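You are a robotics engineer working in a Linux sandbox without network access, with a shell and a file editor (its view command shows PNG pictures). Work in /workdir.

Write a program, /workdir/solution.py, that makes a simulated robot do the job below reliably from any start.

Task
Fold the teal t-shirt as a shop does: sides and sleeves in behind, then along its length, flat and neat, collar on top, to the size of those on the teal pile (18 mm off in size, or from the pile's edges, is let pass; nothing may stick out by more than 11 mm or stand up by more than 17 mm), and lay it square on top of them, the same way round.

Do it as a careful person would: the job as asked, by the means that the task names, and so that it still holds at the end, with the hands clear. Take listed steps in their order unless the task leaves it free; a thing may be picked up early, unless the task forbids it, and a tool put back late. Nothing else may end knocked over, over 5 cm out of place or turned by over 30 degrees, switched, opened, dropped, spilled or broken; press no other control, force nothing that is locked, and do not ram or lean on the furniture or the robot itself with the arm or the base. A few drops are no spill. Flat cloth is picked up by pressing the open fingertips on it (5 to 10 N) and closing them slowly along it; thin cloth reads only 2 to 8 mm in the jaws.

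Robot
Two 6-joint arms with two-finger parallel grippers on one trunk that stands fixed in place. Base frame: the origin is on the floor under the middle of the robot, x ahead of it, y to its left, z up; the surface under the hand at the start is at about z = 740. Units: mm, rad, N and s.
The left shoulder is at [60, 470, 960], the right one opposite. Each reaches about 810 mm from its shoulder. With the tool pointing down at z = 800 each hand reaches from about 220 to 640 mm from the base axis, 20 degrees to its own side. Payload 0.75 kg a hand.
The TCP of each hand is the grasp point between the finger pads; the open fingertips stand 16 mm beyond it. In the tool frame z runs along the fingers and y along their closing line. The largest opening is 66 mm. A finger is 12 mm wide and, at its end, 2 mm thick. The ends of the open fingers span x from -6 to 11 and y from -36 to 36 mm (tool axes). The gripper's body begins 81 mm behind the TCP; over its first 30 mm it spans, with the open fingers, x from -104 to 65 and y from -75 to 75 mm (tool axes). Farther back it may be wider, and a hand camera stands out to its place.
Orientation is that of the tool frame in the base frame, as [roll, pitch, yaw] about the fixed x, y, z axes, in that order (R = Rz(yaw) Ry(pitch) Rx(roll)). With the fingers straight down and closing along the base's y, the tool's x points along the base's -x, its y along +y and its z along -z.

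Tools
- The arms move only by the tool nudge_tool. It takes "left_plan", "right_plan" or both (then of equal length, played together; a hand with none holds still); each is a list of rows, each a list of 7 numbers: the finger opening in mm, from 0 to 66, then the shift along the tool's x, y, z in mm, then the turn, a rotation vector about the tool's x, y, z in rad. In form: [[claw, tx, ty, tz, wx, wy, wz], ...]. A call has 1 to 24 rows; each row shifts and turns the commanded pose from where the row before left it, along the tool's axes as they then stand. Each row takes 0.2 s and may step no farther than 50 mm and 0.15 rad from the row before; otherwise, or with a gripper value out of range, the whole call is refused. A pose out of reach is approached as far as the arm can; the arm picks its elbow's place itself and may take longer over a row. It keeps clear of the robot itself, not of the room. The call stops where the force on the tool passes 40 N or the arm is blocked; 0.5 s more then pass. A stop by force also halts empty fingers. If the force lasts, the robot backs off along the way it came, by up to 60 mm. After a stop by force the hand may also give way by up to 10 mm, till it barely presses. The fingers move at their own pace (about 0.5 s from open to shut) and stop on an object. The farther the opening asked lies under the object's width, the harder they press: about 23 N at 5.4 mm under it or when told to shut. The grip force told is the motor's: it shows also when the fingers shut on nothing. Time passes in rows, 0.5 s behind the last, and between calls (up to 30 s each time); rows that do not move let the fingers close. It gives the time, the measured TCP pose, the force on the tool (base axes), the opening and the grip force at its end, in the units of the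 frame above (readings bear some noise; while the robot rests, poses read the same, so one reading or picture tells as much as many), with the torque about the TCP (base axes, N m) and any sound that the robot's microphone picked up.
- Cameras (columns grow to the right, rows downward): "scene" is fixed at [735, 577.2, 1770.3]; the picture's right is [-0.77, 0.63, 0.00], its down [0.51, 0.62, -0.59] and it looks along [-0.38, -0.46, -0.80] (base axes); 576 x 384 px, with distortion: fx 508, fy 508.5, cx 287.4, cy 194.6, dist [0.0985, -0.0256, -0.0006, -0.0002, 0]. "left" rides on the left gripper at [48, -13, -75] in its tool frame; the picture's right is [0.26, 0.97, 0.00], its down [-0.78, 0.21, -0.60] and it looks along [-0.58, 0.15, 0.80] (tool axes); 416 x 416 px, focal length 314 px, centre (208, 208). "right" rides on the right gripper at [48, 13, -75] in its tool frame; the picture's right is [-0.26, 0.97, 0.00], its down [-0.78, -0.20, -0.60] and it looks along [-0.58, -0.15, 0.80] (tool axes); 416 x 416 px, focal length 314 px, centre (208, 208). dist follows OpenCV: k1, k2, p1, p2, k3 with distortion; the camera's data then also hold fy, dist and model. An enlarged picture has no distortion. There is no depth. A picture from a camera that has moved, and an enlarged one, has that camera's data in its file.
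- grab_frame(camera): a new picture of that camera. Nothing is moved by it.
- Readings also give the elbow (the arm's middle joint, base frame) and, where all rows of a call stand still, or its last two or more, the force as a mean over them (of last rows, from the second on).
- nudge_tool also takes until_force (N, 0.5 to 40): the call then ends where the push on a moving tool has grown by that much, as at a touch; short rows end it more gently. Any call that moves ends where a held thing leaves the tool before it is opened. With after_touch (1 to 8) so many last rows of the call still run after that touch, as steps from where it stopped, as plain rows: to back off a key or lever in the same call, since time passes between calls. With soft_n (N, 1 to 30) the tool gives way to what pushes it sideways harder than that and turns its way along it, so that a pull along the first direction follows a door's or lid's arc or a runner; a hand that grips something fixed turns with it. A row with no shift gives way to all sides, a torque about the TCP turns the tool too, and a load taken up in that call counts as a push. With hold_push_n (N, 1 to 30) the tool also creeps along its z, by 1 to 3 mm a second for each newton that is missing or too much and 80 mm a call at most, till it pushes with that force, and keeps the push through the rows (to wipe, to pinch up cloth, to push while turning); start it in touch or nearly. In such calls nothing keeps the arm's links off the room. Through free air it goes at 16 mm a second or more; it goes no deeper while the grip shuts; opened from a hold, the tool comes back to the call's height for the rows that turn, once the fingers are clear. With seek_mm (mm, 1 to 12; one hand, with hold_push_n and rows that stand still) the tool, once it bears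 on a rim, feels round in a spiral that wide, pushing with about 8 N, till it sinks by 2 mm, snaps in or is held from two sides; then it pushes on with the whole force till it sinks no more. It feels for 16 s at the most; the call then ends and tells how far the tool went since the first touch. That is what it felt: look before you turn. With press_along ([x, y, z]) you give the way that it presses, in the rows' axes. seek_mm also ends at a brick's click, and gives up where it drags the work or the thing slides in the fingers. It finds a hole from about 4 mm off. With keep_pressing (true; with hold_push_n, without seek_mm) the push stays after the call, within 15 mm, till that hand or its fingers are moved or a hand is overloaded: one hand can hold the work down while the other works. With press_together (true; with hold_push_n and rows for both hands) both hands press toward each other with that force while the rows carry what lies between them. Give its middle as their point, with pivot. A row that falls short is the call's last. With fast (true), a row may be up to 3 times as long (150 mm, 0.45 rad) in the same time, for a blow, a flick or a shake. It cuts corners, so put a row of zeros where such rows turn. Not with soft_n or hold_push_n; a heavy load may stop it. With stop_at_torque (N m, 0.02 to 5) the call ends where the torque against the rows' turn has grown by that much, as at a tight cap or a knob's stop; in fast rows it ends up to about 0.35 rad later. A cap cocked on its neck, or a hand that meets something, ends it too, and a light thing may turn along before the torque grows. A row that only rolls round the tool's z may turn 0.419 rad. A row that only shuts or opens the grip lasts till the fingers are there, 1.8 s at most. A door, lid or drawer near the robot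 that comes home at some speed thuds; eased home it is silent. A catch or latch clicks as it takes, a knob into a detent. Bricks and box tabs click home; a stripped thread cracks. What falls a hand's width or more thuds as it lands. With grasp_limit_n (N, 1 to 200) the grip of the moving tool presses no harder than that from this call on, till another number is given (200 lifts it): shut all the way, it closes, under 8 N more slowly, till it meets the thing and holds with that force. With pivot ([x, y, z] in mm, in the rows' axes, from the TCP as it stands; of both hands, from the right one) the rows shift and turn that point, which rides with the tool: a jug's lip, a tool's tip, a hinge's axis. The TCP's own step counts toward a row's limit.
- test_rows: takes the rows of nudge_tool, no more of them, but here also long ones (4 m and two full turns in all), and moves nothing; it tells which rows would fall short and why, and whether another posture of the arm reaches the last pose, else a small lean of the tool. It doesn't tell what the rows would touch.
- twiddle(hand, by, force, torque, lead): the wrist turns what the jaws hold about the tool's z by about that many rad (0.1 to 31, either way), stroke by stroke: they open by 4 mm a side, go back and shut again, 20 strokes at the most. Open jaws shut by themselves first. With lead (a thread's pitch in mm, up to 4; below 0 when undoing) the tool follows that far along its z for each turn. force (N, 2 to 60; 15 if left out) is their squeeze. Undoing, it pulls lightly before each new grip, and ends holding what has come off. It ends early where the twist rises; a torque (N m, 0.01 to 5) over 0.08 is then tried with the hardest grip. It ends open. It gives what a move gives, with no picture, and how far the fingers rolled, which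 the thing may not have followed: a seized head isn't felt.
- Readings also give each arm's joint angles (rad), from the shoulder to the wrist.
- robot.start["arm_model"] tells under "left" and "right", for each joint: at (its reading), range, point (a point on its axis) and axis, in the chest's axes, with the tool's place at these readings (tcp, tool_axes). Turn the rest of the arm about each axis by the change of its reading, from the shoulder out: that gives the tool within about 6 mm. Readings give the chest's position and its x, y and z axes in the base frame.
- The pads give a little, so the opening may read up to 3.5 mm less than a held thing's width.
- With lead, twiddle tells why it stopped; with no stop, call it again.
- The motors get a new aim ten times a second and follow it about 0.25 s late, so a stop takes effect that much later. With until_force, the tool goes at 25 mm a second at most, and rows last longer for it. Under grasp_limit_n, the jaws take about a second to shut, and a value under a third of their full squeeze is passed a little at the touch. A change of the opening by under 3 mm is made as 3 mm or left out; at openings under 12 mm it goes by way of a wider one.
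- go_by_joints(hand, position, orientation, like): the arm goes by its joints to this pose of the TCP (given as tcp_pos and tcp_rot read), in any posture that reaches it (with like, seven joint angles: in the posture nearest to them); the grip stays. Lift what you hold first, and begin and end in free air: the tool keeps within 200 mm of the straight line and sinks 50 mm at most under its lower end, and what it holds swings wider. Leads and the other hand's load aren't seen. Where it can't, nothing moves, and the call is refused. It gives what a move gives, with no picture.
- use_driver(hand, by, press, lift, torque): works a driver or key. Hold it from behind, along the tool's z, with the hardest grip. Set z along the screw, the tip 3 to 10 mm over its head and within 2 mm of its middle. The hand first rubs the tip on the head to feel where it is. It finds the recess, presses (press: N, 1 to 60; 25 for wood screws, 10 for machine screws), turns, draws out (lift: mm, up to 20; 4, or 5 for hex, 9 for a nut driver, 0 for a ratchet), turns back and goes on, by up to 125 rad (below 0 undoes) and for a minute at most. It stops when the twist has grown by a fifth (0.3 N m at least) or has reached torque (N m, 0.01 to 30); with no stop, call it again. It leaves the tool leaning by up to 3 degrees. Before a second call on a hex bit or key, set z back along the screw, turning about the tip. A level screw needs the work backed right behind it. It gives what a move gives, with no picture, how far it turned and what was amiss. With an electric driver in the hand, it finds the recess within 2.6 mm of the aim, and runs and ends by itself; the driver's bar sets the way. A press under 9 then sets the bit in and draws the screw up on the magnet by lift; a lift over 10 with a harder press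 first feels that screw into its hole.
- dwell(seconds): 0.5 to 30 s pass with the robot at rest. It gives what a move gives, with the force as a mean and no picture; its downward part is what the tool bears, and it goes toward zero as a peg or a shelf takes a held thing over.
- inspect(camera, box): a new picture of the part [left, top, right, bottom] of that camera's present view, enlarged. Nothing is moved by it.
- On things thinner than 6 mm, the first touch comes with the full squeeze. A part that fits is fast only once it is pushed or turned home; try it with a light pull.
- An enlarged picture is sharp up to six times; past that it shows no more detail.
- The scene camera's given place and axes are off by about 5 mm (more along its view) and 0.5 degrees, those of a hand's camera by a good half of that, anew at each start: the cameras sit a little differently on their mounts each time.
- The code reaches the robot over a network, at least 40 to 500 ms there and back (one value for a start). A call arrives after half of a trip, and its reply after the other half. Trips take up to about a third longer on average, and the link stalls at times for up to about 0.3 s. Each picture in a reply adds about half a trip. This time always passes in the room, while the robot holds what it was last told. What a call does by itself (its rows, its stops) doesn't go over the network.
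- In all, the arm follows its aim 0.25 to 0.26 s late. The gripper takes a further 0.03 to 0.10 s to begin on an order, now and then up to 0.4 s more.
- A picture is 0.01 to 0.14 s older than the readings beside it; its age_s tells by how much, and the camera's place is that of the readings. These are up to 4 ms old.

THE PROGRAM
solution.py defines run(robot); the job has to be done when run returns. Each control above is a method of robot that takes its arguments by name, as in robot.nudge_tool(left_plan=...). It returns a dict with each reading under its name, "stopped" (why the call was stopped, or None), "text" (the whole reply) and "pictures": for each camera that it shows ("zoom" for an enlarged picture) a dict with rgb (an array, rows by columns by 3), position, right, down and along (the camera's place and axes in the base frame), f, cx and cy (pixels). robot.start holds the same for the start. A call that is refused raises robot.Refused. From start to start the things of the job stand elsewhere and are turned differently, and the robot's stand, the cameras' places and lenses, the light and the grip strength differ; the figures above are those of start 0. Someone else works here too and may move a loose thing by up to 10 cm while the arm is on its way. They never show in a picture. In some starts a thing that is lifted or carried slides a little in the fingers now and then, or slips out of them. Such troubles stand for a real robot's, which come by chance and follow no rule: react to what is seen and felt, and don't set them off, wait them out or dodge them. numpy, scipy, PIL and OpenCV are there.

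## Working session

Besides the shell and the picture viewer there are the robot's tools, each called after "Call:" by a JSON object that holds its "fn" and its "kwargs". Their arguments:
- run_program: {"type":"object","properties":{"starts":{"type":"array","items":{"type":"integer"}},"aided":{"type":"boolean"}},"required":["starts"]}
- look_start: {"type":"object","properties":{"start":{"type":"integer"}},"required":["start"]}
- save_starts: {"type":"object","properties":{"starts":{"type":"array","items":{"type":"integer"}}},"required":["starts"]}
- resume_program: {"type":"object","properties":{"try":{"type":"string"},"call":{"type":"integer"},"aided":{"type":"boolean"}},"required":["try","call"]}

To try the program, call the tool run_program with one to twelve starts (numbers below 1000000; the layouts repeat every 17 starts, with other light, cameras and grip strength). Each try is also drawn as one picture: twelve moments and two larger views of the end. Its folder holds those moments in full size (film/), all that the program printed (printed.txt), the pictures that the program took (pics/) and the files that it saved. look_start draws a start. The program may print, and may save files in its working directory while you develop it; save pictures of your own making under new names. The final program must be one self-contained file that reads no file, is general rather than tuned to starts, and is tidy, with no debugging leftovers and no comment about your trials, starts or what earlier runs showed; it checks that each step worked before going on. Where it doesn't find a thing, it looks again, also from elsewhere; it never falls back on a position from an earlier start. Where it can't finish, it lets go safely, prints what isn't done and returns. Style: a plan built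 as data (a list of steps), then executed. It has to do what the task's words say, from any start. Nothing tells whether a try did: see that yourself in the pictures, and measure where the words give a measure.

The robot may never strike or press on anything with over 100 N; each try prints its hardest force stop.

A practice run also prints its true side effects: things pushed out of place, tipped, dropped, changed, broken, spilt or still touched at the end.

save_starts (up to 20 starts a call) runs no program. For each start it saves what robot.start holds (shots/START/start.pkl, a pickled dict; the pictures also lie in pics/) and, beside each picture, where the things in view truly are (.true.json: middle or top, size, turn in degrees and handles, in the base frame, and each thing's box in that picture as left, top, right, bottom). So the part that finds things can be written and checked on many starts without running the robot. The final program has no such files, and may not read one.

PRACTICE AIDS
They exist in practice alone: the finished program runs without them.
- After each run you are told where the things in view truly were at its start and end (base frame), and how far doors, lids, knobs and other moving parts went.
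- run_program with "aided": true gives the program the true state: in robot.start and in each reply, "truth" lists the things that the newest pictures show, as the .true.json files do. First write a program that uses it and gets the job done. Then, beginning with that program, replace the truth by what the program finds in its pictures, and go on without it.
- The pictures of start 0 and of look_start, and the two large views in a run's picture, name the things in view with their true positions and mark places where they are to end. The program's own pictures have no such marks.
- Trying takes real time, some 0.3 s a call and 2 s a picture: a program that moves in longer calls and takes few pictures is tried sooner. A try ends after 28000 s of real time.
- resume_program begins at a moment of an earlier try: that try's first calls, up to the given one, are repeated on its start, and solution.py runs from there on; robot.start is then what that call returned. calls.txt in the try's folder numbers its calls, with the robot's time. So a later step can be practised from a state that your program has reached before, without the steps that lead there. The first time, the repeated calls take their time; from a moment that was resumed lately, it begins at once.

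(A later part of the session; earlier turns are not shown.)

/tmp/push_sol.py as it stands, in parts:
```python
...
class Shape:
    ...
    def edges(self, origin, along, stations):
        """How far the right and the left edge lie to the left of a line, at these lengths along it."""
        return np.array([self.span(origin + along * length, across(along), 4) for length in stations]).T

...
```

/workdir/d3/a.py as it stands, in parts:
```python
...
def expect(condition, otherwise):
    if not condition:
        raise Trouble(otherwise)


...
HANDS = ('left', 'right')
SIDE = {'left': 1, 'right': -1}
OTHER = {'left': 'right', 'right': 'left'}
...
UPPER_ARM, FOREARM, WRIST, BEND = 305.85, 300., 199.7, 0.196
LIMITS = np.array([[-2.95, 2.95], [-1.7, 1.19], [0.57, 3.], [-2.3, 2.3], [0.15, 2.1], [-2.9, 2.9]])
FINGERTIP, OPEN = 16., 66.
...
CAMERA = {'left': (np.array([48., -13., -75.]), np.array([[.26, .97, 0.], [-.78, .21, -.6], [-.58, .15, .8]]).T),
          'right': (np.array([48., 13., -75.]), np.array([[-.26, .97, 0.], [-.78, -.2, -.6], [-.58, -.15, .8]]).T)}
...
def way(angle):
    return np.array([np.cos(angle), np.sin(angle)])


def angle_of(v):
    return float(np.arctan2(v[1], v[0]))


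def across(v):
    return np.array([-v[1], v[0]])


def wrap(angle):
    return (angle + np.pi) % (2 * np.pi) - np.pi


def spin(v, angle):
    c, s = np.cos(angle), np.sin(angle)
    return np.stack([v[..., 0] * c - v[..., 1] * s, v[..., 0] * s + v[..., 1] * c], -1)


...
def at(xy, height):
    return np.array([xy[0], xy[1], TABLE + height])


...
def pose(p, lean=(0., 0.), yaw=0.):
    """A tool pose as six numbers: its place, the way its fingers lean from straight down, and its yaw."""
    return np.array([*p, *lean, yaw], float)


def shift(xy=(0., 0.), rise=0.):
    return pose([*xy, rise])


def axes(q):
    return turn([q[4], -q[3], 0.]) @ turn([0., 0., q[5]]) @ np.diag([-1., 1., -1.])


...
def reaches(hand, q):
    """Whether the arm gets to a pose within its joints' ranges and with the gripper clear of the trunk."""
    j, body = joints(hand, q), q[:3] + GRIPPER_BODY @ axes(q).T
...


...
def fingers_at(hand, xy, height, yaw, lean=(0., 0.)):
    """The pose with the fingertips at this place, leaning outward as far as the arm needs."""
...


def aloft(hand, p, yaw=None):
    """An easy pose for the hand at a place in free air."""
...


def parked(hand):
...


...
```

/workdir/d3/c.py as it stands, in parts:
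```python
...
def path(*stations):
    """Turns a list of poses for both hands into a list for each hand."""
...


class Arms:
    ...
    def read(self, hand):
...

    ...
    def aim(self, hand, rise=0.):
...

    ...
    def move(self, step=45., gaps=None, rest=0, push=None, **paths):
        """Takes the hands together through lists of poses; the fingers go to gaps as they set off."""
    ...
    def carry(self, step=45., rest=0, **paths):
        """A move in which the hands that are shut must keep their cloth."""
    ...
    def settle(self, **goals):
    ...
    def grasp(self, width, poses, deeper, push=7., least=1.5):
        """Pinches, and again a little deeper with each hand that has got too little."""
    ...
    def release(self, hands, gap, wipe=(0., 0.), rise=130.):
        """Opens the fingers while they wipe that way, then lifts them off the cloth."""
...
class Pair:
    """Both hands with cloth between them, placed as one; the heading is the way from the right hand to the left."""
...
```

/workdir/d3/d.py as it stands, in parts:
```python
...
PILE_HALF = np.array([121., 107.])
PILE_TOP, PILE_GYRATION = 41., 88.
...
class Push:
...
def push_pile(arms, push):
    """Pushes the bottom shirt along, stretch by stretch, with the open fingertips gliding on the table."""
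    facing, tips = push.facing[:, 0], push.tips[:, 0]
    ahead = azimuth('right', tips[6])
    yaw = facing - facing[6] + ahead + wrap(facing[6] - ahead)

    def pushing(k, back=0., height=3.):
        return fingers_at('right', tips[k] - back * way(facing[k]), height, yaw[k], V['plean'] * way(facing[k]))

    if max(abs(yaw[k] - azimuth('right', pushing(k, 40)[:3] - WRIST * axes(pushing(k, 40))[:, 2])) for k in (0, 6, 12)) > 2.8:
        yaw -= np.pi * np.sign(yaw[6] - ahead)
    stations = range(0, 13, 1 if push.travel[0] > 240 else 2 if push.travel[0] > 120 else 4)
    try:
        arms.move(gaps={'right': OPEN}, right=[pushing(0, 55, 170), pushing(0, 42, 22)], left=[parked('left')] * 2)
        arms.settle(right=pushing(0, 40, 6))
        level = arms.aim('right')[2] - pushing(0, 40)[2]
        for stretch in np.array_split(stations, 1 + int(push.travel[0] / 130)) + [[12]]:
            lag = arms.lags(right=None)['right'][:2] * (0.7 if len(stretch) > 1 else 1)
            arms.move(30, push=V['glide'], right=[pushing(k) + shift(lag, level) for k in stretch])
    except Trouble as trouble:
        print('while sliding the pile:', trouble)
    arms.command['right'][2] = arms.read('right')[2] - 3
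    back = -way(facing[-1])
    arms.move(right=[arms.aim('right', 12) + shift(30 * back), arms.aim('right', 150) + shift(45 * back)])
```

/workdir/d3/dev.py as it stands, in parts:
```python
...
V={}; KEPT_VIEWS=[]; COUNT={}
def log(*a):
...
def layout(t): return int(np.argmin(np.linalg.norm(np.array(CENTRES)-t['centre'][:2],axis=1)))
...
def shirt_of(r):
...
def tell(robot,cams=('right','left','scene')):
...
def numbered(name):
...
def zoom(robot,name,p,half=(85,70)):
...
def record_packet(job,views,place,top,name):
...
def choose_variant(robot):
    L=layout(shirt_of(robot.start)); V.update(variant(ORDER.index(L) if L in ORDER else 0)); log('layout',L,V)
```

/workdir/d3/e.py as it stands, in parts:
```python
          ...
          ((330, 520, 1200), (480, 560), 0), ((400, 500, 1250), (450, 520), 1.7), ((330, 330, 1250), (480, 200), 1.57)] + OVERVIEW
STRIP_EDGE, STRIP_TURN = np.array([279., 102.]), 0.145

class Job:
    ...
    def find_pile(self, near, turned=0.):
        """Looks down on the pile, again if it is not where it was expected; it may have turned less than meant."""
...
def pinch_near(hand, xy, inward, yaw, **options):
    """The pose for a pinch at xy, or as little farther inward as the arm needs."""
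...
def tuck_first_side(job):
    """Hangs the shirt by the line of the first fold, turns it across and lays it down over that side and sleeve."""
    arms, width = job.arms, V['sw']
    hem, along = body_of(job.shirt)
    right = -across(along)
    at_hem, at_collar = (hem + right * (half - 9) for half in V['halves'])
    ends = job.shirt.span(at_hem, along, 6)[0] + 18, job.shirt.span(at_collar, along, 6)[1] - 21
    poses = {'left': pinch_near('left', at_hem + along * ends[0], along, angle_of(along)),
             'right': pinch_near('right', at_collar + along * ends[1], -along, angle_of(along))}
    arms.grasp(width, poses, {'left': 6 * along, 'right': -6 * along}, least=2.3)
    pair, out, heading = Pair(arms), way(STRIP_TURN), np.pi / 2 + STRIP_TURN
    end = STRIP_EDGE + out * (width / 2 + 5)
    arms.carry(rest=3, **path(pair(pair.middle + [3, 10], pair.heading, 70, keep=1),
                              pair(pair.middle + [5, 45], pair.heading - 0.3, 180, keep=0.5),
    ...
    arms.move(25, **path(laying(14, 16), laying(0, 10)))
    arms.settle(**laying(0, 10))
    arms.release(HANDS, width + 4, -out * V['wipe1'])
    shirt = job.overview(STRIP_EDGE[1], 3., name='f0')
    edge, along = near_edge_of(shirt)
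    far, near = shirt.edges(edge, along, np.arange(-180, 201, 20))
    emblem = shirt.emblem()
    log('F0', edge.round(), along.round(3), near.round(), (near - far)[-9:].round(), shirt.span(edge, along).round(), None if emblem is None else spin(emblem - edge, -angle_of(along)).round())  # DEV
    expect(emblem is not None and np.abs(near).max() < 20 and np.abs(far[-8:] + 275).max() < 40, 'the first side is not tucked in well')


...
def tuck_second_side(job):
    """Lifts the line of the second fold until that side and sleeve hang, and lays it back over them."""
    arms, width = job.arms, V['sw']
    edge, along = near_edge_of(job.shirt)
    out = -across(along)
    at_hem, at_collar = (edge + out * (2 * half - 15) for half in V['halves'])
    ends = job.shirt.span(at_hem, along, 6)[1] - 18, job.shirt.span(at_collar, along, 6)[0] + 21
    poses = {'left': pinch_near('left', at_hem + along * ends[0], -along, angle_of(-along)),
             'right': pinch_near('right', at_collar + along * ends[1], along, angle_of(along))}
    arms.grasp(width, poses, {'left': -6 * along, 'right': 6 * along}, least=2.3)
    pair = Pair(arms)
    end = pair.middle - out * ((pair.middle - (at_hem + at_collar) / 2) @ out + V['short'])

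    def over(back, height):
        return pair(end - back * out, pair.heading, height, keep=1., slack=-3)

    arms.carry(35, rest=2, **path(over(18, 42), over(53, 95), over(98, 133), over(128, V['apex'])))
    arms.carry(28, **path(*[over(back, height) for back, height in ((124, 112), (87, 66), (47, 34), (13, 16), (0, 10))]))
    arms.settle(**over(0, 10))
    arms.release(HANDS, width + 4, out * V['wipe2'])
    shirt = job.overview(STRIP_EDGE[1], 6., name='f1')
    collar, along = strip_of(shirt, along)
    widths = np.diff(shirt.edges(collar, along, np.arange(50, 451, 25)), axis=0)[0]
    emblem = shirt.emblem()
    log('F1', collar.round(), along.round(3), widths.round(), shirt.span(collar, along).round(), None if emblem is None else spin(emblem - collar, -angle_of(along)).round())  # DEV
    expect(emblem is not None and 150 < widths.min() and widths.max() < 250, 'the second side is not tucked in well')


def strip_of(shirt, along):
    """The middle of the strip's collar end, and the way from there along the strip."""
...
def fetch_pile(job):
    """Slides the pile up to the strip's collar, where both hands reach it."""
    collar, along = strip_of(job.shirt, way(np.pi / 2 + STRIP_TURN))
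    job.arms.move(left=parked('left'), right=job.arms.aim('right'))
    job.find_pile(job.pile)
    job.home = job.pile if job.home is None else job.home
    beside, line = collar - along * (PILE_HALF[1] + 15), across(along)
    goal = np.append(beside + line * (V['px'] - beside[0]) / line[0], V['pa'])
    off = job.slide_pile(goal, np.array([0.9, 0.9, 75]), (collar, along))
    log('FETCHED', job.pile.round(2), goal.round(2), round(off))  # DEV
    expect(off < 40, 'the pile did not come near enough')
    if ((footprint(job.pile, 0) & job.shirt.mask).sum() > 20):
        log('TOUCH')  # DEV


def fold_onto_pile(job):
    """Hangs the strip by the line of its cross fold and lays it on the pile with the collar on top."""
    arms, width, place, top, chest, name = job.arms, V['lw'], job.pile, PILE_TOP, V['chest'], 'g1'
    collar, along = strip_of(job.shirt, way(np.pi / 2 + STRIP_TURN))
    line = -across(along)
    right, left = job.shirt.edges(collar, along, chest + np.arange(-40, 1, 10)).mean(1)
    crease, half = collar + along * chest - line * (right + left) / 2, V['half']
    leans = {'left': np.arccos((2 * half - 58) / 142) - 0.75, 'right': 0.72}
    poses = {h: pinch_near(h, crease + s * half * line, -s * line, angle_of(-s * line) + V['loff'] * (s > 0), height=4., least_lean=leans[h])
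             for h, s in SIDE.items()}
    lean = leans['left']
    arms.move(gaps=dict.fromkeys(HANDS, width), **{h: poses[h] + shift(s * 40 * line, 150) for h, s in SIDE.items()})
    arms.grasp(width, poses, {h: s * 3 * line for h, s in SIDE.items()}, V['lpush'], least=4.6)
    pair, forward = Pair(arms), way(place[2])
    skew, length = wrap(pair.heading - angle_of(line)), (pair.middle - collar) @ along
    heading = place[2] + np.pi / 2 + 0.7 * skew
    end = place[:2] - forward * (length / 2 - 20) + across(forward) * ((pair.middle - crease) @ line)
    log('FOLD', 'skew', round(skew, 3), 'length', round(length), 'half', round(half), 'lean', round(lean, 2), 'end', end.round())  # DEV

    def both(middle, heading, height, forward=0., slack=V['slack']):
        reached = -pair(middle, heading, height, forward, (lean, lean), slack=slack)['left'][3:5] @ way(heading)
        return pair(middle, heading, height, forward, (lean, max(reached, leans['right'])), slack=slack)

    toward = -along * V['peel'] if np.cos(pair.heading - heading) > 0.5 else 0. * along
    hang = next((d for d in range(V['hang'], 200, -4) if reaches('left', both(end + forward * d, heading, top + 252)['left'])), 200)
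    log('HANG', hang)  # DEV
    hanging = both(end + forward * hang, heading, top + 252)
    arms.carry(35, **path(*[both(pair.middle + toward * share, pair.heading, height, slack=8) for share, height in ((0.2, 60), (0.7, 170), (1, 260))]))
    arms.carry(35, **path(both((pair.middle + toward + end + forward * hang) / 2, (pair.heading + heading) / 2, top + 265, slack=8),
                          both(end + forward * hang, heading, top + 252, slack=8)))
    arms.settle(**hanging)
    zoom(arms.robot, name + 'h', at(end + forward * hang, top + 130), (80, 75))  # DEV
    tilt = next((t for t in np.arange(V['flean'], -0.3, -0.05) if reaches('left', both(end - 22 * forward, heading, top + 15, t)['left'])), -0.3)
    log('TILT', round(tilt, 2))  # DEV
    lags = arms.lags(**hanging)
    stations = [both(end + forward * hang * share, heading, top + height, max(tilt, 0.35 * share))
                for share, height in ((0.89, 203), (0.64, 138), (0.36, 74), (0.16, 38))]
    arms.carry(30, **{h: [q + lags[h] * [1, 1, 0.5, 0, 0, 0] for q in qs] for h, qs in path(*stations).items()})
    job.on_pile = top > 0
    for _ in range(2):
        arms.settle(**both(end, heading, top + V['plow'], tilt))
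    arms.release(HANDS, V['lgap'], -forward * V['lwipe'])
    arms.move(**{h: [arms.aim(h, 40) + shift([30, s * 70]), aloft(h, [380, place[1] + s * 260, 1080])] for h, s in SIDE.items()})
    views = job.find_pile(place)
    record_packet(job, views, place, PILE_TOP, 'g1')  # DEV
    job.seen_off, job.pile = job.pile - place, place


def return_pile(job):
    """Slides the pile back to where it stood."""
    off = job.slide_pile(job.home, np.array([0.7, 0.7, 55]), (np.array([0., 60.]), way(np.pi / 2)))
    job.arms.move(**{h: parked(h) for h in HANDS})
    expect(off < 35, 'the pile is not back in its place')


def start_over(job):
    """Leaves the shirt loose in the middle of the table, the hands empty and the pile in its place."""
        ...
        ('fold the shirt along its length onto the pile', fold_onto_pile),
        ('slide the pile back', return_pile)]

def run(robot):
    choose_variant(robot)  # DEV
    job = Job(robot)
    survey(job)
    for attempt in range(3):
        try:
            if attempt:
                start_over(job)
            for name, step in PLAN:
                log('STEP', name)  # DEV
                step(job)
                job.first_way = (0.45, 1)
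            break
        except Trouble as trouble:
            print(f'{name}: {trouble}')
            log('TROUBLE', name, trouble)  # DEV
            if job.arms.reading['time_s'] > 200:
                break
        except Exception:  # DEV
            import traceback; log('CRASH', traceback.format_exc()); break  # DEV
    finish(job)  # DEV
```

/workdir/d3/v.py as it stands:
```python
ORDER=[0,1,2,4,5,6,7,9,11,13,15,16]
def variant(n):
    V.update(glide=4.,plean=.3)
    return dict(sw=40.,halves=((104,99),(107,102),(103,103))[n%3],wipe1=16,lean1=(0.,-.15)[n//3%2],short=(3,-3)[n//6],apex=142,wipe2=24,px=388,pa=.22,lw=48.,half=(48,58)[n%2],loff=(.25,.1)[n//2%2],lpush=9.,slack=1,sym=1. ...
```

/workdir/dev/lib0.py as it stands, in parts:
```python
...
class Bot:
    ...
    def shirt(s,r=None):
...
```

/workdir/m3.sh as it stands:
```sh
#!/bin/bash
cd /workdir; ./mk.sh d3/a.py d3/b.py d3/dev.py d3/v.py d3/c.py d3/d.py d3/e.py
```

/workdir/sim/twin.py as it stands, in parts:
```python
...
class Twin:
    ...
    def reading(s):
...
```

```bash
cd /workdir; cp d3/e.py d3/e022.py; python3 - <<'E'
import re
def sub(f,a,b,n=1):
    s=open(f).read(); assert s.count(a)>=1,(f,a); open(f,'w').write(s.replace(a,b) if n==0 else s.replace(a,b,n))
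e='d3/e.py'
sub('d3/a.py','[0.15, 2.1]','[0.22, 2.1]')
sub(e,'np.array([279., 102.])','np.array([278., 112.])')
sub(e,"at_hem, at_collar = (hem + right * (half - 9) for half in V['halves'])","at_hem, at_collar = (hem + right * (breadth / 2 - 5) for breadth in V['widths'])")
sub(e,"at_hem, at_collar = (edge + out * (2 * half - 15) for half in V['halves'])","at_hem, at_collar = (edge + out * (breadth - 4) for breadth in V['widths'])")
sub(e,"((pair.middle - (at_hem + at_collar) / 2) @ out + V['short'])","((pair.middle - (at_hem + at_collar) / 2) @ out)")
sub(e,"np.abs(far[-8:] + 275)","np.abs(far[-8:] + 268)")
sub(e,"(PILE_HALF[1] + 15)","(PILE_HALF[1] + 7)")
s=open(e).read()
a=s.index('def fold_onto_pile'); b=s.index('def return_pile')
s=s[:a]+'''def fold_onto_pile(job):
    """Hangs the strip by the line of its cross fold and lays it on the pile with the collar on top."""
    arms, width, place, chest, half = job.arms, V['lw'], job.pile, 243., 58.
    collar, along = strip_of(job.shirt, way(np.pi / 2 + STRIP_TURN))
    line = -across(along)
    right, left = job.shirt.edges(collar, along, chest + np.arange(-40, 1, 10)).mean(1)
    crease = collar + along * chest - line * (right + left) / 2
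    poses = {'left': pinch_near('left', crease + half * line, -line, angle_of(-line) + 0.1, height=4., least_lean=0.4),
             'right': pinch_near('right', crease - half * line - 3.5 * along, line, angle_of(line), height=4., least_lean=0.72)}
    arms.move(gaps=dict.fromkeys(HANDS, width), **{h: poses[h] + shift(s * 40 * line, 150) for h, s in SIDE.items()})
    arms.grasp(width, poses, {h: s * 3 * line for h, s in SIDE.items()}, V['lpush'], least=4.6)
    pair, forward = Pair(arms), way(place[2])
    skew, length = wrap(pair.heading - angle_of(line)), (pair.middle - collar) @ along
    heading = place[2] + np.pi / 2 + 0.04 + 0.3 * skew
    end = place[:2] - forward * (length / 2 - 20) + across(forward) * ((pair.middle - crease) @ line)
    log('FOLD', 'skew', round(skew, 3), 'length', round(length), 'end', end.round())  # DEV

    def both(middle, heading, height, forward=0., slack=1.):
        """The right hand leans inward as far as the left one has to."""
        reached = -pair(middle, heading, height, forward, (0.4, 0.4), slack=slack)['left'][3:5] @ way(heading)
        return pair(middle, heading, height, forward, (0.4, max(reached, 0.72)), slack=slack)

    def over_pile(ahead, height, tilt=0., slack=1.):
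        return both(end + forward * ahead, heading, PILE_TOP + height, tilt, slack)

    hang = next((d for d in range(236, 200, -4) if reaches('left', over_pile(d, 272)['left'])), 200)
    tilt = next((t for t in np.arange(0.35, -0.3, -0.05) if reaches('left', over_pile(-22, 15, t)['left'])), -0.3)
    log('HANG', hang)  # DEV
    log('TILT', round(tilt, 2))  # DEV
    if V['keep']:
        arms.carry(25, **pair(pair.middle, pair.heading, 70, keep=1., slack=6))
    else:
        arms.carry(35, **both(pair.middle, pair.heading, 70, slack=8))
    arms.carry(35, **path(both(pair.middle, pair.heading, 170, slack=8), both(pair.middle, pair.heading, 260, slack=8),
                          both((pair.middle + end + forward * hang) / 2, (pair.heading + heading) / 2, PILE_TOP + 265, slack=8),
                          over_pile(hang, 252, slack=8)))
    arms.settle(**over_pile(hang, 252))
    zoom(arms.robot, 'g1h', at(end + forward * hang, PILE_TOP + 130), (80, 75))  # DEV
    lags = arms.lags(**over_pile(hang, 252))
    stations = [over_pile(hang * share, height, max(tilt, 0.35 * share))
                for share, height in ((0.89, 203), (0.64, 138), (0.36, 74), (0.16, 40))]
    job.on_pile = True
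    arms.carry(30, **{h: [q + lags[h] * [1, 1, 0.5, 0, 0, 0] for q in qs] for h, qs in path(*stations).items()})
    for _ in range(2):
        arms.settle(**over_pile(0, 22, tilt))
    arms.release(HANDS, 44., -forward * 20)
    arms.move(**{h: [arms.aim(h, 40) + shift([30, s * 70]), aloft(h, [380, place[1] + s * 260, 1080])] for h, s in SIDE.items()})


def beside_pile(hand, place):
    """The pose in which a hand's camera looks at the pile from its side, level with the shirt on it."""
    facing = place[2] - SIDE[hand] * np.pi / 2
    yaw = facing - 0.15 * SIDE[hand]
    q = pose(at(place[:2] - 330 * way(facing), 85), 0.95 * way(yaw), yaw)
    return q - pose(axes(q) @ CAMERA[hand][0])


def check_packet(job):
    """Looks at the folded shirt from above and from the side."""
    arms, place = job.arms, job.pile
    views = job.find_pile(place)
    record_packet(job, views, place, PILE_TOP, 'g1')  # DEV
    job.pile = place
    for hand in ('left',) + ('right',) * V['rview']:
        q = beside_pile(hand, place)
        arms.move(gaps={hand: OPEN}, **{hand: [q + shift(rise=150), q], OTHER[hand]: [aloft(OTHER[hand], [380, place[1] - SIDE[hand] * 260, 1080])] * 2})
        arms.settle(**{hand: q})
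        view = arms.view(hand)
        cv2.imwrite(numbered('s' + hand[0]) + '.png', view.rgb[..., ::-1])  # DEV
        log('SIDE', len(KEPT_VIEWS) - 1, hand)  # DEV
        arms.move(**{hand: q + shift(rise=200)})
    if V['pat']:  # DEV
        for spot in ((-90, -58), (-90, 58), (45, -58), (45, 58)):
            xy = place[:2] + spin(np.array(spot, float), place[2])
            q = fingers_at('right', xy, PILE_TOP + 36, place[2] + np.pi / 2 * 0.5, 0.3 * way(place[2] + np.pi / 4))
            arms.move(gaps={'right': 30.}, right=[q + shift(rise=60), q], left=[parked('left')] * 2)
            arms.move(push=7., rest=3, right=arms.aim('right'))
            arms.move(right=q + shift(rise=70))
            log('PAT', spot); tell(arms.robot, ('right',))
        record_packet(job, job.find_pile(place), place, PILE_TOP, 'g2')
        job.pile = place
    expect(not V['redo'], 'test of the start over')  # DEV


'''+s[b:]
s=s.replace("        ('slide the pile back', return_pile)]","        ('check the folded shirt', check_packet),\n        ('slide the pile back', return_pile)]")
s=s.replace("""            if job.arms.reading['time_s'] > 200:
                break
""","""            if job.arms.reading['time_s'] > 200:
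                try:
                    log('STEP start over'); start_over(job)
                except Exception:
                    import traceback; log('CRASH', traceback.format_exc())
                break
""")
open(e,'w').write(s+'\n')
sub('d3/d.py',"""            arms.move(30, push=V['glide'], right=[pushing(k) + shift(lag, level) for k in stretch])
""","""            poses = [pushing(k) + shift(lag, level) for k in stretch]
            try:
                arms.move(30, push=3., right=poses)
            except Trouble:
                arms.move(20, right=[q + shift(rise=6) for q in poses])
""")
sub('d3/d.py',"V['plean']","0.3")
sub('d3/dev.py',"""    L=layout(shirt_of(robot.start)); V.update""","""    L=layout(shirt_of(robot.start)) if shirt_of(robot.start) else -1; V.update""")
open('d3/v.py','w').write('''ORDER=[0,1,2,3,5,7,8,10,11,12,14,16]
def variant(n):
    return dict(sw=40.,widths=((190,181),(186,174))[n%2],wipe1=16,lean1=0.,apex=142,wipe2=24,px=388,pa=.22,keep=n//2%2,lw=(48.,48.,56.)[n//4],lpush=(9.,12.,9.)[n//4],pat=n%3==0,redo=n%3==1,rview=n%3==2)
''')
E
tail -c 300 d3/d.py | cat -A | tail -3; ./m3.sh; cat sim/twin.py | head -90
```

```text
    arms.command['right'][2] = arms.read('right')[2] - 3$
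    back = -way(facing[-1])$
    arms.move(right=[arms.aim('right', 12) + shift(30 * back), arms.aim('right', 150) + shift(45 * back)])$
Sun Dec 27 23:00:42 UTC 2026
"""mock robot with the surrogate cloth, rendered cameras and clearance checks"""
import sys,os; sys.path[:0]=['/workdir','/workdir/sim']
from cl import *
import solution as P, pickle
np.set_printoptions(suppress=True,precision=2,linewidth=200)
Z=np.array([0,0,740.]); FL=np.diag([-1.,1,-1])
def parts(h,gap):
    s=-1 if h=='left' else 1; g=gap/2
    d=dict(tips=[(x,y*(g+3),16) for x in(-6,11) for y in(-1,1)],fing=[(x*k,y*(g+3+19*k),16-76*k) for x in(-15,15) for y in(-1,1) for k in (.25,.5,1)],rail=[(x,y*max(55,g+42),z) for x in(-20,20) for y in(-1,0,1) for z in(-81,-111)],
      brk=[(x,y*35,z) for x in (-104,-60) for y in(-1,0,1) for z in(-81,-111)],cam=[(x,13*s+y*22,z) for x,z in((65,-70),(75,-100),(40,-65)) for y in(-1,1)],wrist=[(x*35,y*35,z) for x in(-1,1) for y in(-1,1) for z in(-150,-200)])
    return np.vstack(list(d.values())).astype(float),sum([[k]*len(v) for k,v in d.items()],[])
class Twin:
    class Refused(Exception): pass
    def __init__(s,cloth,pile,seed=0):
        s.start=pickle.load(open('/workdir/shots/0/start.pkl','rb')); s.c=cloth; s.pile=np.array(pile,float); s.t=0; s.seen=set(); s.j={}; s.out=[]; s.rng=np.random.default_rng(seed)
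        s.p={h:(np.array(s.start[h+'_tcp_pos'],float),Rot.from_euler('xyz',s.start[h+'_tcp_rot']).as_matrix()) for h in P.HANDS}; s.g={'left':66,'right':66}; s.floor={h:0 for h in P.HANDS}
    def say(s,key,*a):
        key=(key,int(s.t/6))
        if key not in s.seen: s.seen.add(key); s.out.append(' '.join(map(str,('  t',round(s.t),*key[0],*a))))
    def real(s,h):
        p,R=s.p[h]; low=(p+16*R[:,2])[2]-740; return p+[0,0,max(0,2-low)],R
    def reading(s):
        r={'time_s':round(s.t,1),'stopped':None,'text':'','pictures':{}}
        for h in s.p:
            p,R=s.real(h); r[h+'_tcp_pos']=list(p); r[h+'_tcp_rot']=list(Rot.from_matrix(R).as_euler('xyz')); r[h+'_ft_force']=[0,0,0]; r[h+'_finger_gap']=max((2.7 if len(s.c.grips[h]['idx'])<5 else 6.5) if h in s.c.grips else 0,s.g[h])
        return r
    def tip(s,h): p,R=s.real(h); return p+16*R[:,2]-Z,R@FL
    def check(s):
        pts={}
        for h in s.p:
            p,R=s.real(h); q=P.pose_of(h,p,R); j=P.joints(h,q); L,names=parts(h,s.g[h]); X=pts[h]=p+L@R.T
            if j is None or j[2]<0.3 or j[1]>1.2217 or abs(j[5])>3.05 or j[4]>2.19 or abs(j[3])>3.05: s.say(('UNREACH',h),q.round(2),None if j is None else j.round(2))
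            elif h in s.j and np.abs(j-s.j[h]).max()>0.5: s.say(('JUMP',h),q.round(2),s.j[h].round(2),j.round(2))
            if j is not None: s.j[h]=j
            d=np.hypot(np.maximum(X[:,0]-170,0),np.maximum(X[:,2]-830,0))
            if d.min()<12: s.say(('BEAM',h,names[d.argmin()]),round(d.min()),q.round(2))
            k=16+X[16:,2].argmin()
            if X[k,2]<750: s.say(('TABLE',h,names[k]),round(X[k,2]),q.round(2))
            loc=P.spin(X[:,:2]-s.pile[:2],-s.pile[2]); ins=(np.abs(loc)<[125,110]).all(1)&(X[:,2]<785)
            if ins.any() and not s.pushing: s.say(('PILE',h,names[np.flatnonzero(ins)[0]]),q.round(2))
        D=np.linalg.norm(pts['left'][:,None]-pts['right'],axis=2)
        if D.min()<35: i,k=np.unravel_index(D.argmin(),D.shape); s.say(('HANDS',names[i],names[k]),round(D.min()))
    pushing=False
    def nudge_tool(s,left_plan=None,right_plan=None,**kw):
        plans={h:p for h,p in (('left',left_plan),('right',right_plan)) if p is not None}; n=len(next(iter(plans.values()))); c=s.c; w0=dict(s.g); assert 1<=n<=24
        for k in range(n):
            for h,pl in plans.items():
                r=pl[k]; assert len(pl)==n and np.linalg.norm(r[1:4])<=50 and np.linalg.norm(r[4:])<=0.15 and 0<=r[0]<=66,r
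                p,R=s.p[h]; s.p[h]=(p+R@r[1:4],R@Rot.from_rotvec(r[4:]).as_matrix()); s.g[h]=r[0]
                if r[0]>14 and h in c.grips: c.drop(h,sec=.3)
            s.t+=.2; s.check()
            if c.grips and 'hold_push_n' not in kw: c.go(.2,**{h:s.tip(h) for h in c.grips})
        if 'hold_push_n' in kw and all(pl[-1][0]==0 for pl in plans.values()):
            s.t+=5
            for h in plans:
                p,R=s.tip(h); e=s.rng.normal(0,s.noise,2)
                try: c.grab(h,p[:2]+e,R,w0[h],1 if w0[h]<46 else 2); c.grips[h]['p']=np.array([*p[:2],c.grips[h]['p'][2]])
                except Exception as e: s.say(('EMPTY',h),p)
            c.go(.3)
        elif c.grips or s.had: c.go(.4)
        s.had=bool(c.grips); s.t+=.7; return s.reading()
    had=False; noise=0.
    def render(s,eye,C,f,size):
        im=np.full((size[1],size[0],3),(150,105,70),'u1'); x=s.c.x+Z; T=s.c.T
        def px(X): d=(X-eye)@C; return np.round((d[:,:2]/np.maximum(d[:,2:],5)*f+np.array(size)/2-.5)*16).astype('i4')
        B=s.pile[:2]+P.spin(np.array([[1,1],[1,-1],[-1,-1],[-1,1]])*[119.,105],s.pile[2]); V=np.array([[*b,z] for z in (750,776) for b in B])
        if (((V-eye)@C)[:,2]>50).all(): cv2.fillConvexPoly(im,cv2.convexHull(px(V)),(70,135,110),cv2.LINE_AA,4)
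        N=np.cross(x[T[:,1]]-x[T[:,0]],x[T[:,2]]-x[T[:,0]]); N/=np.linalg.norm(N,axis=1)[:,None]; U=px(x); M=x[T].mean(1); near=((M-eye)*N).sum(1)
        for k in np.argsort(M[:,2]):
            cv2.fillConvexPoly(im,U[T[k]],tuple(float(v) for v in (np.array([80,150,120.]) if near[k]<0 else np.array([85,140,118.]))*(.5+.55*abs(N[k]@[.3,.3,.9]))),cv2.LINE_8,4)
            if np.linalg.norm(s.c.P[T[k]].mean(0)-[310,0])<42 and near[k]<0: cv2.fillConvexPoly(im,U[T[k]],(240,230,170),cv2.LINE_8,4)
        return im
    def truth(s): return [dict(name='teal t-shirt',centre=[0,0,0],own_corners=[list(s.c.pt(p)+Z) for p in ((0,175),(0,-175),(358,-272),(358,272))],neck=list(s.c.pt((465,0))+Z),top_z=round(s.c.x[:,2].max()+740))]
    def inspect(s,camera,box):
        s.c.snap('',35,215,size=300,scale=.55); return {'pictures':{'zoom':{'rgb':s.c.frames[-1][...,::-1]}},'truth':s.truth()}
    def grab_frame(s,camera):
        if camera=='scene': return {'truth':s.truth(),'pictures':{'scene':{'rgb':np.zeros((384,576,3),'u1')}}}
        p,R=s.real(camera); c,A=P.CAMERA[camera]; u,_,v=np.linalg.svd(A); C=R@u@v; s.t+=.3
        return {'pictures':{camera:dict(rgb=s.render(p+R@c,C,314.5,(416,416)),position=p+R@c,right=C[:,0],down=C[:,1],along=C[:,2],f=314.5,cx=208,cy=208)}}
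HOME={2:(415,-638,-.42),0:(518,-534,-.14),1:(455,-520,.55),3:(415,-638,-.42),4:(391,-682,.52),5:(423,-674,-.23),6:(375,-698,.3),7:(401,-412,-.25),9:(509,-528,-.1),11:(449,-387,-.42),13:(455,-571,-.35),15:(532,-600,.5),16:(495,-508,.54)}
```

```bash
cd /workdir/sim; time python3 w2.py 0,1,2,3 2>&1 | tail -70; grep -E "^(HANG|TILT|FOLD|F1|FETCHED|SIDE|TAKE)" ../runs/tw_start2/log.txt
```

```text
1 1 lay_by_hem 44
tuck_first_side 79
tuck_second_side 111
fetch_pile 146
  t 162 HANDS brk brk 35
  t 162 HANDS brk brk 24
fold_onto_pile 179
Traceback (most recent call last):
  File "/workdir/sim/w2.py", line 14, in job
    for name,step in P.PLAN[4:]: P.log('STEP',name); step(j); r.out.append(f'{step.__name__} {r.t:.0f}')
                                                     ~~~~^^^
  File "/workdir/solution.py", line 1208, in check_packet
    expect(not V['redo'], 'test of the start over')  # DEV
    ~~~~~~^^^^^^^^^^^^^^^^^^^^^^^^^^^^^^^^^^^^^^^^^
  File "/workdir/solution.py", line 20, in expect
    raise Trouble(otherwise)
solution.Trouble: test of the start over

0 0 lay_by_hem 44
tuck_first_side 79
tuck_second_side 110
fetch_pile 168
  t 184 HANDS brk brk 35
fold_onto_pile 202
check_packet 242
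return_pile 280
2 2 lay_by_hem 44
tuck_first_side 79
tuck_second_side 110
fetch_pile 148
  t 163 HANDS brk brk 35
fold_onto_pile 181
check_packet 202
return_pile 232
3 3 lay_by_hem 44
tuck_first_side 79
tuck_second_side 111
fetch_pile 148
  t 164 HANDS brk brk 35
fold_onto_pile 182
check_packet 221
return_pile 248
TAKE left [309. 160.] -1.57 0 [309.   160.   756.     0.    -0.    -1.57]
TAKE right [ 309. -160.] 1.57 0 [ 309.   -160.    756.      0.      0.      1.57]
TAKE left [240. -63.] -0.07 0 [243.28 -62.79 755.68  -0.2    0.01  -0.07]
TAKE right [671. -86.] -0.07 0 [659.82 -90.7  750.56   0.79   0.32   0.38]
TAKE left [451. 350.] -1.41 0 [451.05 350.33 756.     0.    -0.    -1.41]
TAKE right [510. -71.] 1.73 0 [509.98 -72.74 755.92  -0.02   0.1    1.73]
F1 [ 437. -111.] [-0.15  0.99] [183. 180. 179. 174. 172. 172. 172. 170. 172. 169. 170. 169. 173. 182. 191. 197. 201.] [  0. 472.] [163.  -2.]
FETCHED [ 377.56 -243.24    0.24] [ 388.   -234.27    0.22] 13
TAKE left [458. 138.] -2.89 0 [464.26 139.3  758.74  -0.39  -0.1   -2.89]
TAKE right [344. 117.] 0.15 0 [333.9  114.   756.03   0.7    0.18   0.25]
FOLD skew 0.079 length 241 end [ 281. -270.]
HANG 236
TILT -0.15
SIDE 39 left
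SIDE 40 right
real	1m0.702s
user	1m43.442s
sys	0m1.306s
```

Call:
{"fn": "run_program", "kwargs": {"starts": [34,35,36,37,39,41,42,44,45,46,48,50], "aided": true}}

```text
start 34: the program ran to its end; ended at 441 s after 194 calls; force stops 0; side effects: none; picture: runs/023_start34/film.png
truly, at the start (base frame, mm): teal t-shirt middle [481.0, 137.0, 766.0], its own corners (two of the hem, then the upper outer ends) [[422.0, 136.0, 746.0], [464.0, 170.0, 742.0], [478.0, 102.0, 741.0], [534.0, 273.0, 747.0]], the middle of its top edge [533.0, 157.0, 742.0], 20% lying open; blue card box right front ear middle [332.0, 361.0, 741.0], turned to -0.0 degrees (shut 90.0, open 0.0); blue card box right side middle [433.0, 361.0, 741.0], turned to 0.0 degrees (shut 90.0, open 0.0); blue card box right back ear middle [532.0, 361.0, 741.0], turned to 0.0 degrees (shut 90.0, open 0.0); blue card box front wall middle [334.0, 480.0, 741.0], turned to -0.0 degrees (shut 90.0, open 0.0); blue card box wall top middle [308.0, 480.0, 741.0], turned to -0.0 degrees (shut 90.0, open 0.0); blue card box inner wall middle [283.0, 480.0, 741.0], turned to 0.0 degrees (shut 90.0, open 0.0); blue card box middle [433.0, 480.0, 741.0], turned -90.0 degrees; blue card box back wall middle [533.0, 480.0, 741.0], turned to -0.0 degrees (shut 90.0, open 0.0); blue card box right lid wing middle [629.0, 371.0, 741.0], turned to 0.0 degrees (shut 90.0, open 0.0)
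truly, at the end (base frame, mm): teal t-shirt middle [521.0, -522.0, 796.0], its own corners (two of the hem, then the upper outer ends) [[635.0, -484.0, 786.0], [600.0, -632.0, 784.0], [572.0, -522.0, 787.0], [585.0, -549.0, 793.0]], the middle of its top edge [639.0, -541.0, 783.0], 28% lying open; blue card box right front ear middle [332.0, 361.0, 742.0], turned to 0.5 degrees (shut 90.0, open 0.0); blue card box right side middle [433.0, 361.0, 742.0], turned to -0.0 degrees (shut 90.0, open 0.0); blue card box front wall middle [334.0, 480.0, 742.0], turned to 0.2 degrees (shut 90.0, open 0.0); blue card box wall top middle [308.0, 480.0, 742.0], turned to 0.0 degrees (shut 90.0, open 0.0); blue card box middle [433.0, 480.0, 742.0], turned -90.0 degrees; blue card box right back ear middle [532.0, 361.0, 742.0], turned to 0.3 degrees (shut 90.0, open 0.0); blue card box inner wall middle [283.0, 480.0, 742.0], turned to -0.0 degrees (shut 90.0, open 0.0); folded teal t-shirt middle [524.0, -519.0, 771.0], turned -101.0 degrees; blue card box back wall middle [533.0, 480.0, 742.0], turned to 0.1 degrees (shut 90.0, open 0.0); folded teal t-shirt middle [534.0, -526.0, 750.0], turned -102.0 degrees; blue card box right lid wing middle [629.0, 371.0, 742.0], turned to 0.0 degrees (shut 90.0, open 0.0); blue card box left front ear middle [332.0, 599.0, 742.0], turned to 0.2 degrees (shut 90.0, open 0.0); blue card box left side middle [433.0, 599.0, 742.0], turned to 0.3 degrees (shut 90.0, open 0.0); blue card box lid middle [627.0, 480.0, 742.0], turned to -0.2 degrees (shut 90.0, open 0.0); blue card box left back ear middle [532.0, 599.0, 742.0], turned to 0.1 degrees (shut 90.0, open 0.0)
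truly, parts that move: blue card box right front ear turns from 90 (shut) to 0 (open) degrees: -0 at the start, -0 to 0.5 on the way, 0.5 at the end; blue card box right side turns from 90 (shut) to 0 (open) degrees: 0 at the start, -0.1 to 0 on the way, -0 at the end; blue card box right back ear turns from 90 (shut) to 0 (open) degrees: 0 at the start, 0 to 0.3 on the way, 0.3 at the end; blue card box front wall turns from 90 (shut) to 0 (open) degrees: -0 at the start, -0 to 0.2 on the way, 0.2 at the end; blue card box wall top turns from 90 (shut) to 0 (open) degrees: -0 at the start, -0 to -0 on the way, 0 at the end; blue card box inner wall turns from 90 (shut) to 0 (open) degrees: 0 at the start, 0 to 0 on the way, -0 at the end; blue card box back wall turns from 90 (shut) to 0 (open) degrees: -0 at the start, -0 to 0.2 on the way, 0.1 at the end; blue card box right lid wing turns from 90 (shut) to 0 (open) degrees: 0 at the start, 0 to 0 on the way, 0 at the end

start 35: the program ran to its end; ended at 198 s after 84 calls; force stops 0; side effects: none; picture: runs/023_start35/film.png
truly, at the start (base frame, mm): teal t-shirt middle [368.0, -62.0, 766.0], its own corners (two of the hem, then the upper outer ends) [[322.0, -100.0, 746.0], [333.0, -48.0, 742.0], [387.0, -91.0, 741.0], [323.0, 77.0, 747.0]], the middle of its top edge [395.0, -14.0, 742.0], 20% lying open; blue card box right side middle [333.0, 261.0, 741.0], turned to 0.0 degrees (shut 90.0, open 0.0); blue card box right front ear middle [231.0, 261.0, 741.0], turned to -0.0 degrees (shut 90.0, open 0.0); blue card box right back ear middle [432.0, 261.0, 741.0], turned to 0.0 degrees (shut 90.0, open 0.0); blue card box middle [333.0, 380.0, 741.0], turned -90.0 degrees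; blue card box front wall middle [234.0, 380.0, 741.0], turned to -0.0 degrees (shut 90.0, open 0.0); blue card box right lid wing middle [529.0, 271.0, 741.0], turned to 0.0 degrees (shut 90.0, open 0.0); blue card box wall top middle [208.0, 380.0, 741.0], turned to -0.0 degrees (shut 90.0, open 0.0); blue card box back wall middle [432.0, 380.0, 741.0], turned to -0.0 degrees (shut 90.0, open 0.0); blue card box lid middle [526.0, 380.0, 741.0], turned to 0.0 degrees (shut 90.0, open 0.0)
truly, at the end (base frame, mm): teal t-shirt middle [655.0, -154.0, 768.0], its own corners (two of the hem, then the upper outer ends) [[668.0, -160.0, 764.0], [556.0, -260.0, 742.0], [758.0, -130.0, 759.0], [701.0, -7.0, 741.0]], the middle of its top edge [576.0, -209.0, 747.0], 21% lying open; blue card box right back ear middle [432.0, 261.0, 741.0], turned to 0.0 degrees (shut 90.0, open 0.0); blue card box right lid wing middle [529.0, 271.0, 741.0], turned to 0.0 degrees (shut 90.0, open 0.0); blue card box right side middle [333.0, 261.0, 741.0], turned to -0.0 degrees (shut 90.0, open 0.0); blue card box back wall middle [432.0, 380.0, 741.0], turned to -0.0 degrees (shut 90.0, open 0.0); blue card box lid middle [526.0, 380.0, 741.0], turned to 0.0 degrees (shut 90.0, open 0.0); box leaflet middle [747.0, 380.0, 873.0], turned -90.0 degrees
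truly, parts that move: blue card box right side turns from 90 (shut) to 0 (open) degrees: 0 at the start, 0 to 0 on the way, -0 at the end; blue card box right front ear turns from 90 (shut) to 0 (open) degrees: -0 at the start, -0 to -0 on the way, -0 at the end; blue card box right back ear turns from 90 (shut) to 0 (open) degrees: 0 at the start, 0 to 0 on the way, 0 at the end; blue card box front wall turns from 90 (shut) to 0 (open) degrees: -0 at the start, -0 to -0 on the way, -0 at the end; blue card box right lid wing turns from 90 (shut) to 0 (open) degrees: 0 at the start, 0 to 0 on the way, 0 at the end; blue card box wall top turns from 90 (shut) to 0 (open) degrees: -0 at the start, -0 to -0 on the way, 0 at the end; blue card box back wall turns from 90 (shut) to 0 (open) degrees: -0 at the start, -0 to -0 on the way, -0 at the end; blue card box lid turns from 90 (shut) to 0 (open) degrees: 0 at the start, 0 to 0 on the way, 0 at the end
lay it flat by its hem: stopped in row 20 (left hand): the held thing left the tool; the commanded pose is now the measured one
take the shirt by a corner: the shirt lies out of reach
take the shirt by a corner: the shirt lies out of reach

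start 36: the program ran to its end; ended at 305 s after 139 calls; force stops 0; side effects: none; picture: runs/023_start36/film.png
truly, at the start (base frame, mm): teal t-shirt middle [354.0, 35.0, 766.0], its own corners (two of the hem, then the upper outer ends) [[295.0, 24.0, 746.0], [331.0, 65.0, 742.0], [357.0, 0.0, 741.0], [383.0, 178.0, 747.0]], the middle of its top edge [401.0, 64.0, 742.0], 20% lying open; blue card box right back ear middle [432.0, 361.0, 741.0], turned to 0.0 degrees (shut 90.0, open 0.0); blue card box right side middle [333.0, 361.0, 741.0], turned to 0.0 degrees (shut 90.0, open 0.0); blue card box back wall middle [433.0, 480.0, 741.0], turned to -0.0 degrees (shut 90.0, open 0.0); blue card box right lid wing middle [529.0, 371.0, 741.0], turned to 0.0 degrees (shut 90.0, open 0.0); blue card box middle [333.0, 480.0, 741.0], turned -90.0 degrees; blue card box right front ear middle [232.0, 361.0, 741.0], turned to -0.0 degrees (shut 90.0, open 0.0); blue card box lid middle [527.0, 480.0, 741.0], turned to 0.0 degrees (shut 90.0, open 0.0); blue card box front wall middle [234.0, 480.0, 741.0], turned to -0.0 degrees (shut 90.0, open 0.0); blue card box wall top middle [208.0, 480.0, 741.0], turned to -0.0 degrees (shut 90.0, open 0.0); blue card box left back ear middle [432.0, 599.0, 741.0], turned to 0.0 degrees (shut 90.0, open 0.0); blue card box inner wall middle [183.0, 480.0, 741.0], turned to 0.0 degrees (shut 90.0, open 0.0); blue card box lid flap middle [616.0, 480.0, 741.0], turned to 0.0 degrees (shut 90.0, open 0.0); blue card box left side middle [333.0, 599.0, 741.0], turned to 0.0 degrees (shut 90.0, open 0.0); blue card box left lid wing middle [529.0, 589.0, 741.0], turned to 0.0 degrees (shut 90.0, open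 0.0); cased cassette middle [450.0, 671.0, 775.0], turned 0.0 degrees
truly, at the end (base frame, mm): teal t-shirt middle [339.0, 107.0, 767.0], its own corners (two of the hem, then the upper outer ends) [[228.0, 25.0, 742.0], [278.0, 74.0, 742.0], [364.0, 132.0, 741.0], [444.0, 161.0, 741.0]], the middle of its top edge [356.0, 266.0, 748.0], 22% lying open; blue card box right back ear middle [432.0, 361.0, 741.0], turned to 0.0 degrees (shut 90.0, open 0.0); blue card box right lid wing middle [529.0, 371.0, 741.0], turned to 0.0 degrees (shut 90.0, open 0.0); blue card box right side middle [333.0, 361.0, 741.0], turned to 0.0 degrees (shut 90.0, open 0.0)
truly, parts that move: blue card box right back ear turns from 90 (shut) to 0 (open) degrees: 0 at the start, 0 to 0 on the way, 0 at the end; blue card box right side turns from 90 (shut) to 0 (open) degrees: 0 at the start, 0 to 0 on the way, 0 at the end; blue card box back wall turns from 90 (shut) to 0 (open) degrees: -0 at the start, -0 to -0 on the way, -0 at the end; blue card box right lid wing turns from 90 (shut) to 0 (open) degrees: 0 at the start, 0 to 0 on the way, 0 at the end; blue card box right front ear turns from 90 (shut) to 0 (open) degrees: -0 at the start, -0 to -0 on the way, -0 at the end; blue card box lid turns from 90 (shut) to 0 (open) degrees: 0 at the start, 0 to 0 on the way, 0 at the end; blue card box front wall turns from 90 (shut) to 0 (open) degrees: -0 at the start, -0 to -0 on the way, -0 at the end; blue card box wall top turns from 90 (shut) to 0 (open) degrees: -0 at the start, -0 to -0 on the way, 0 at the end
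lay it flat by its hem: the shirt lies face down
take both sleeves: a hand fell short of its aim

start 37: the program ran to its end; ended at 387 s after 186 calls; force stops 0; side effects: none; picture: runs/023_start37/film.png
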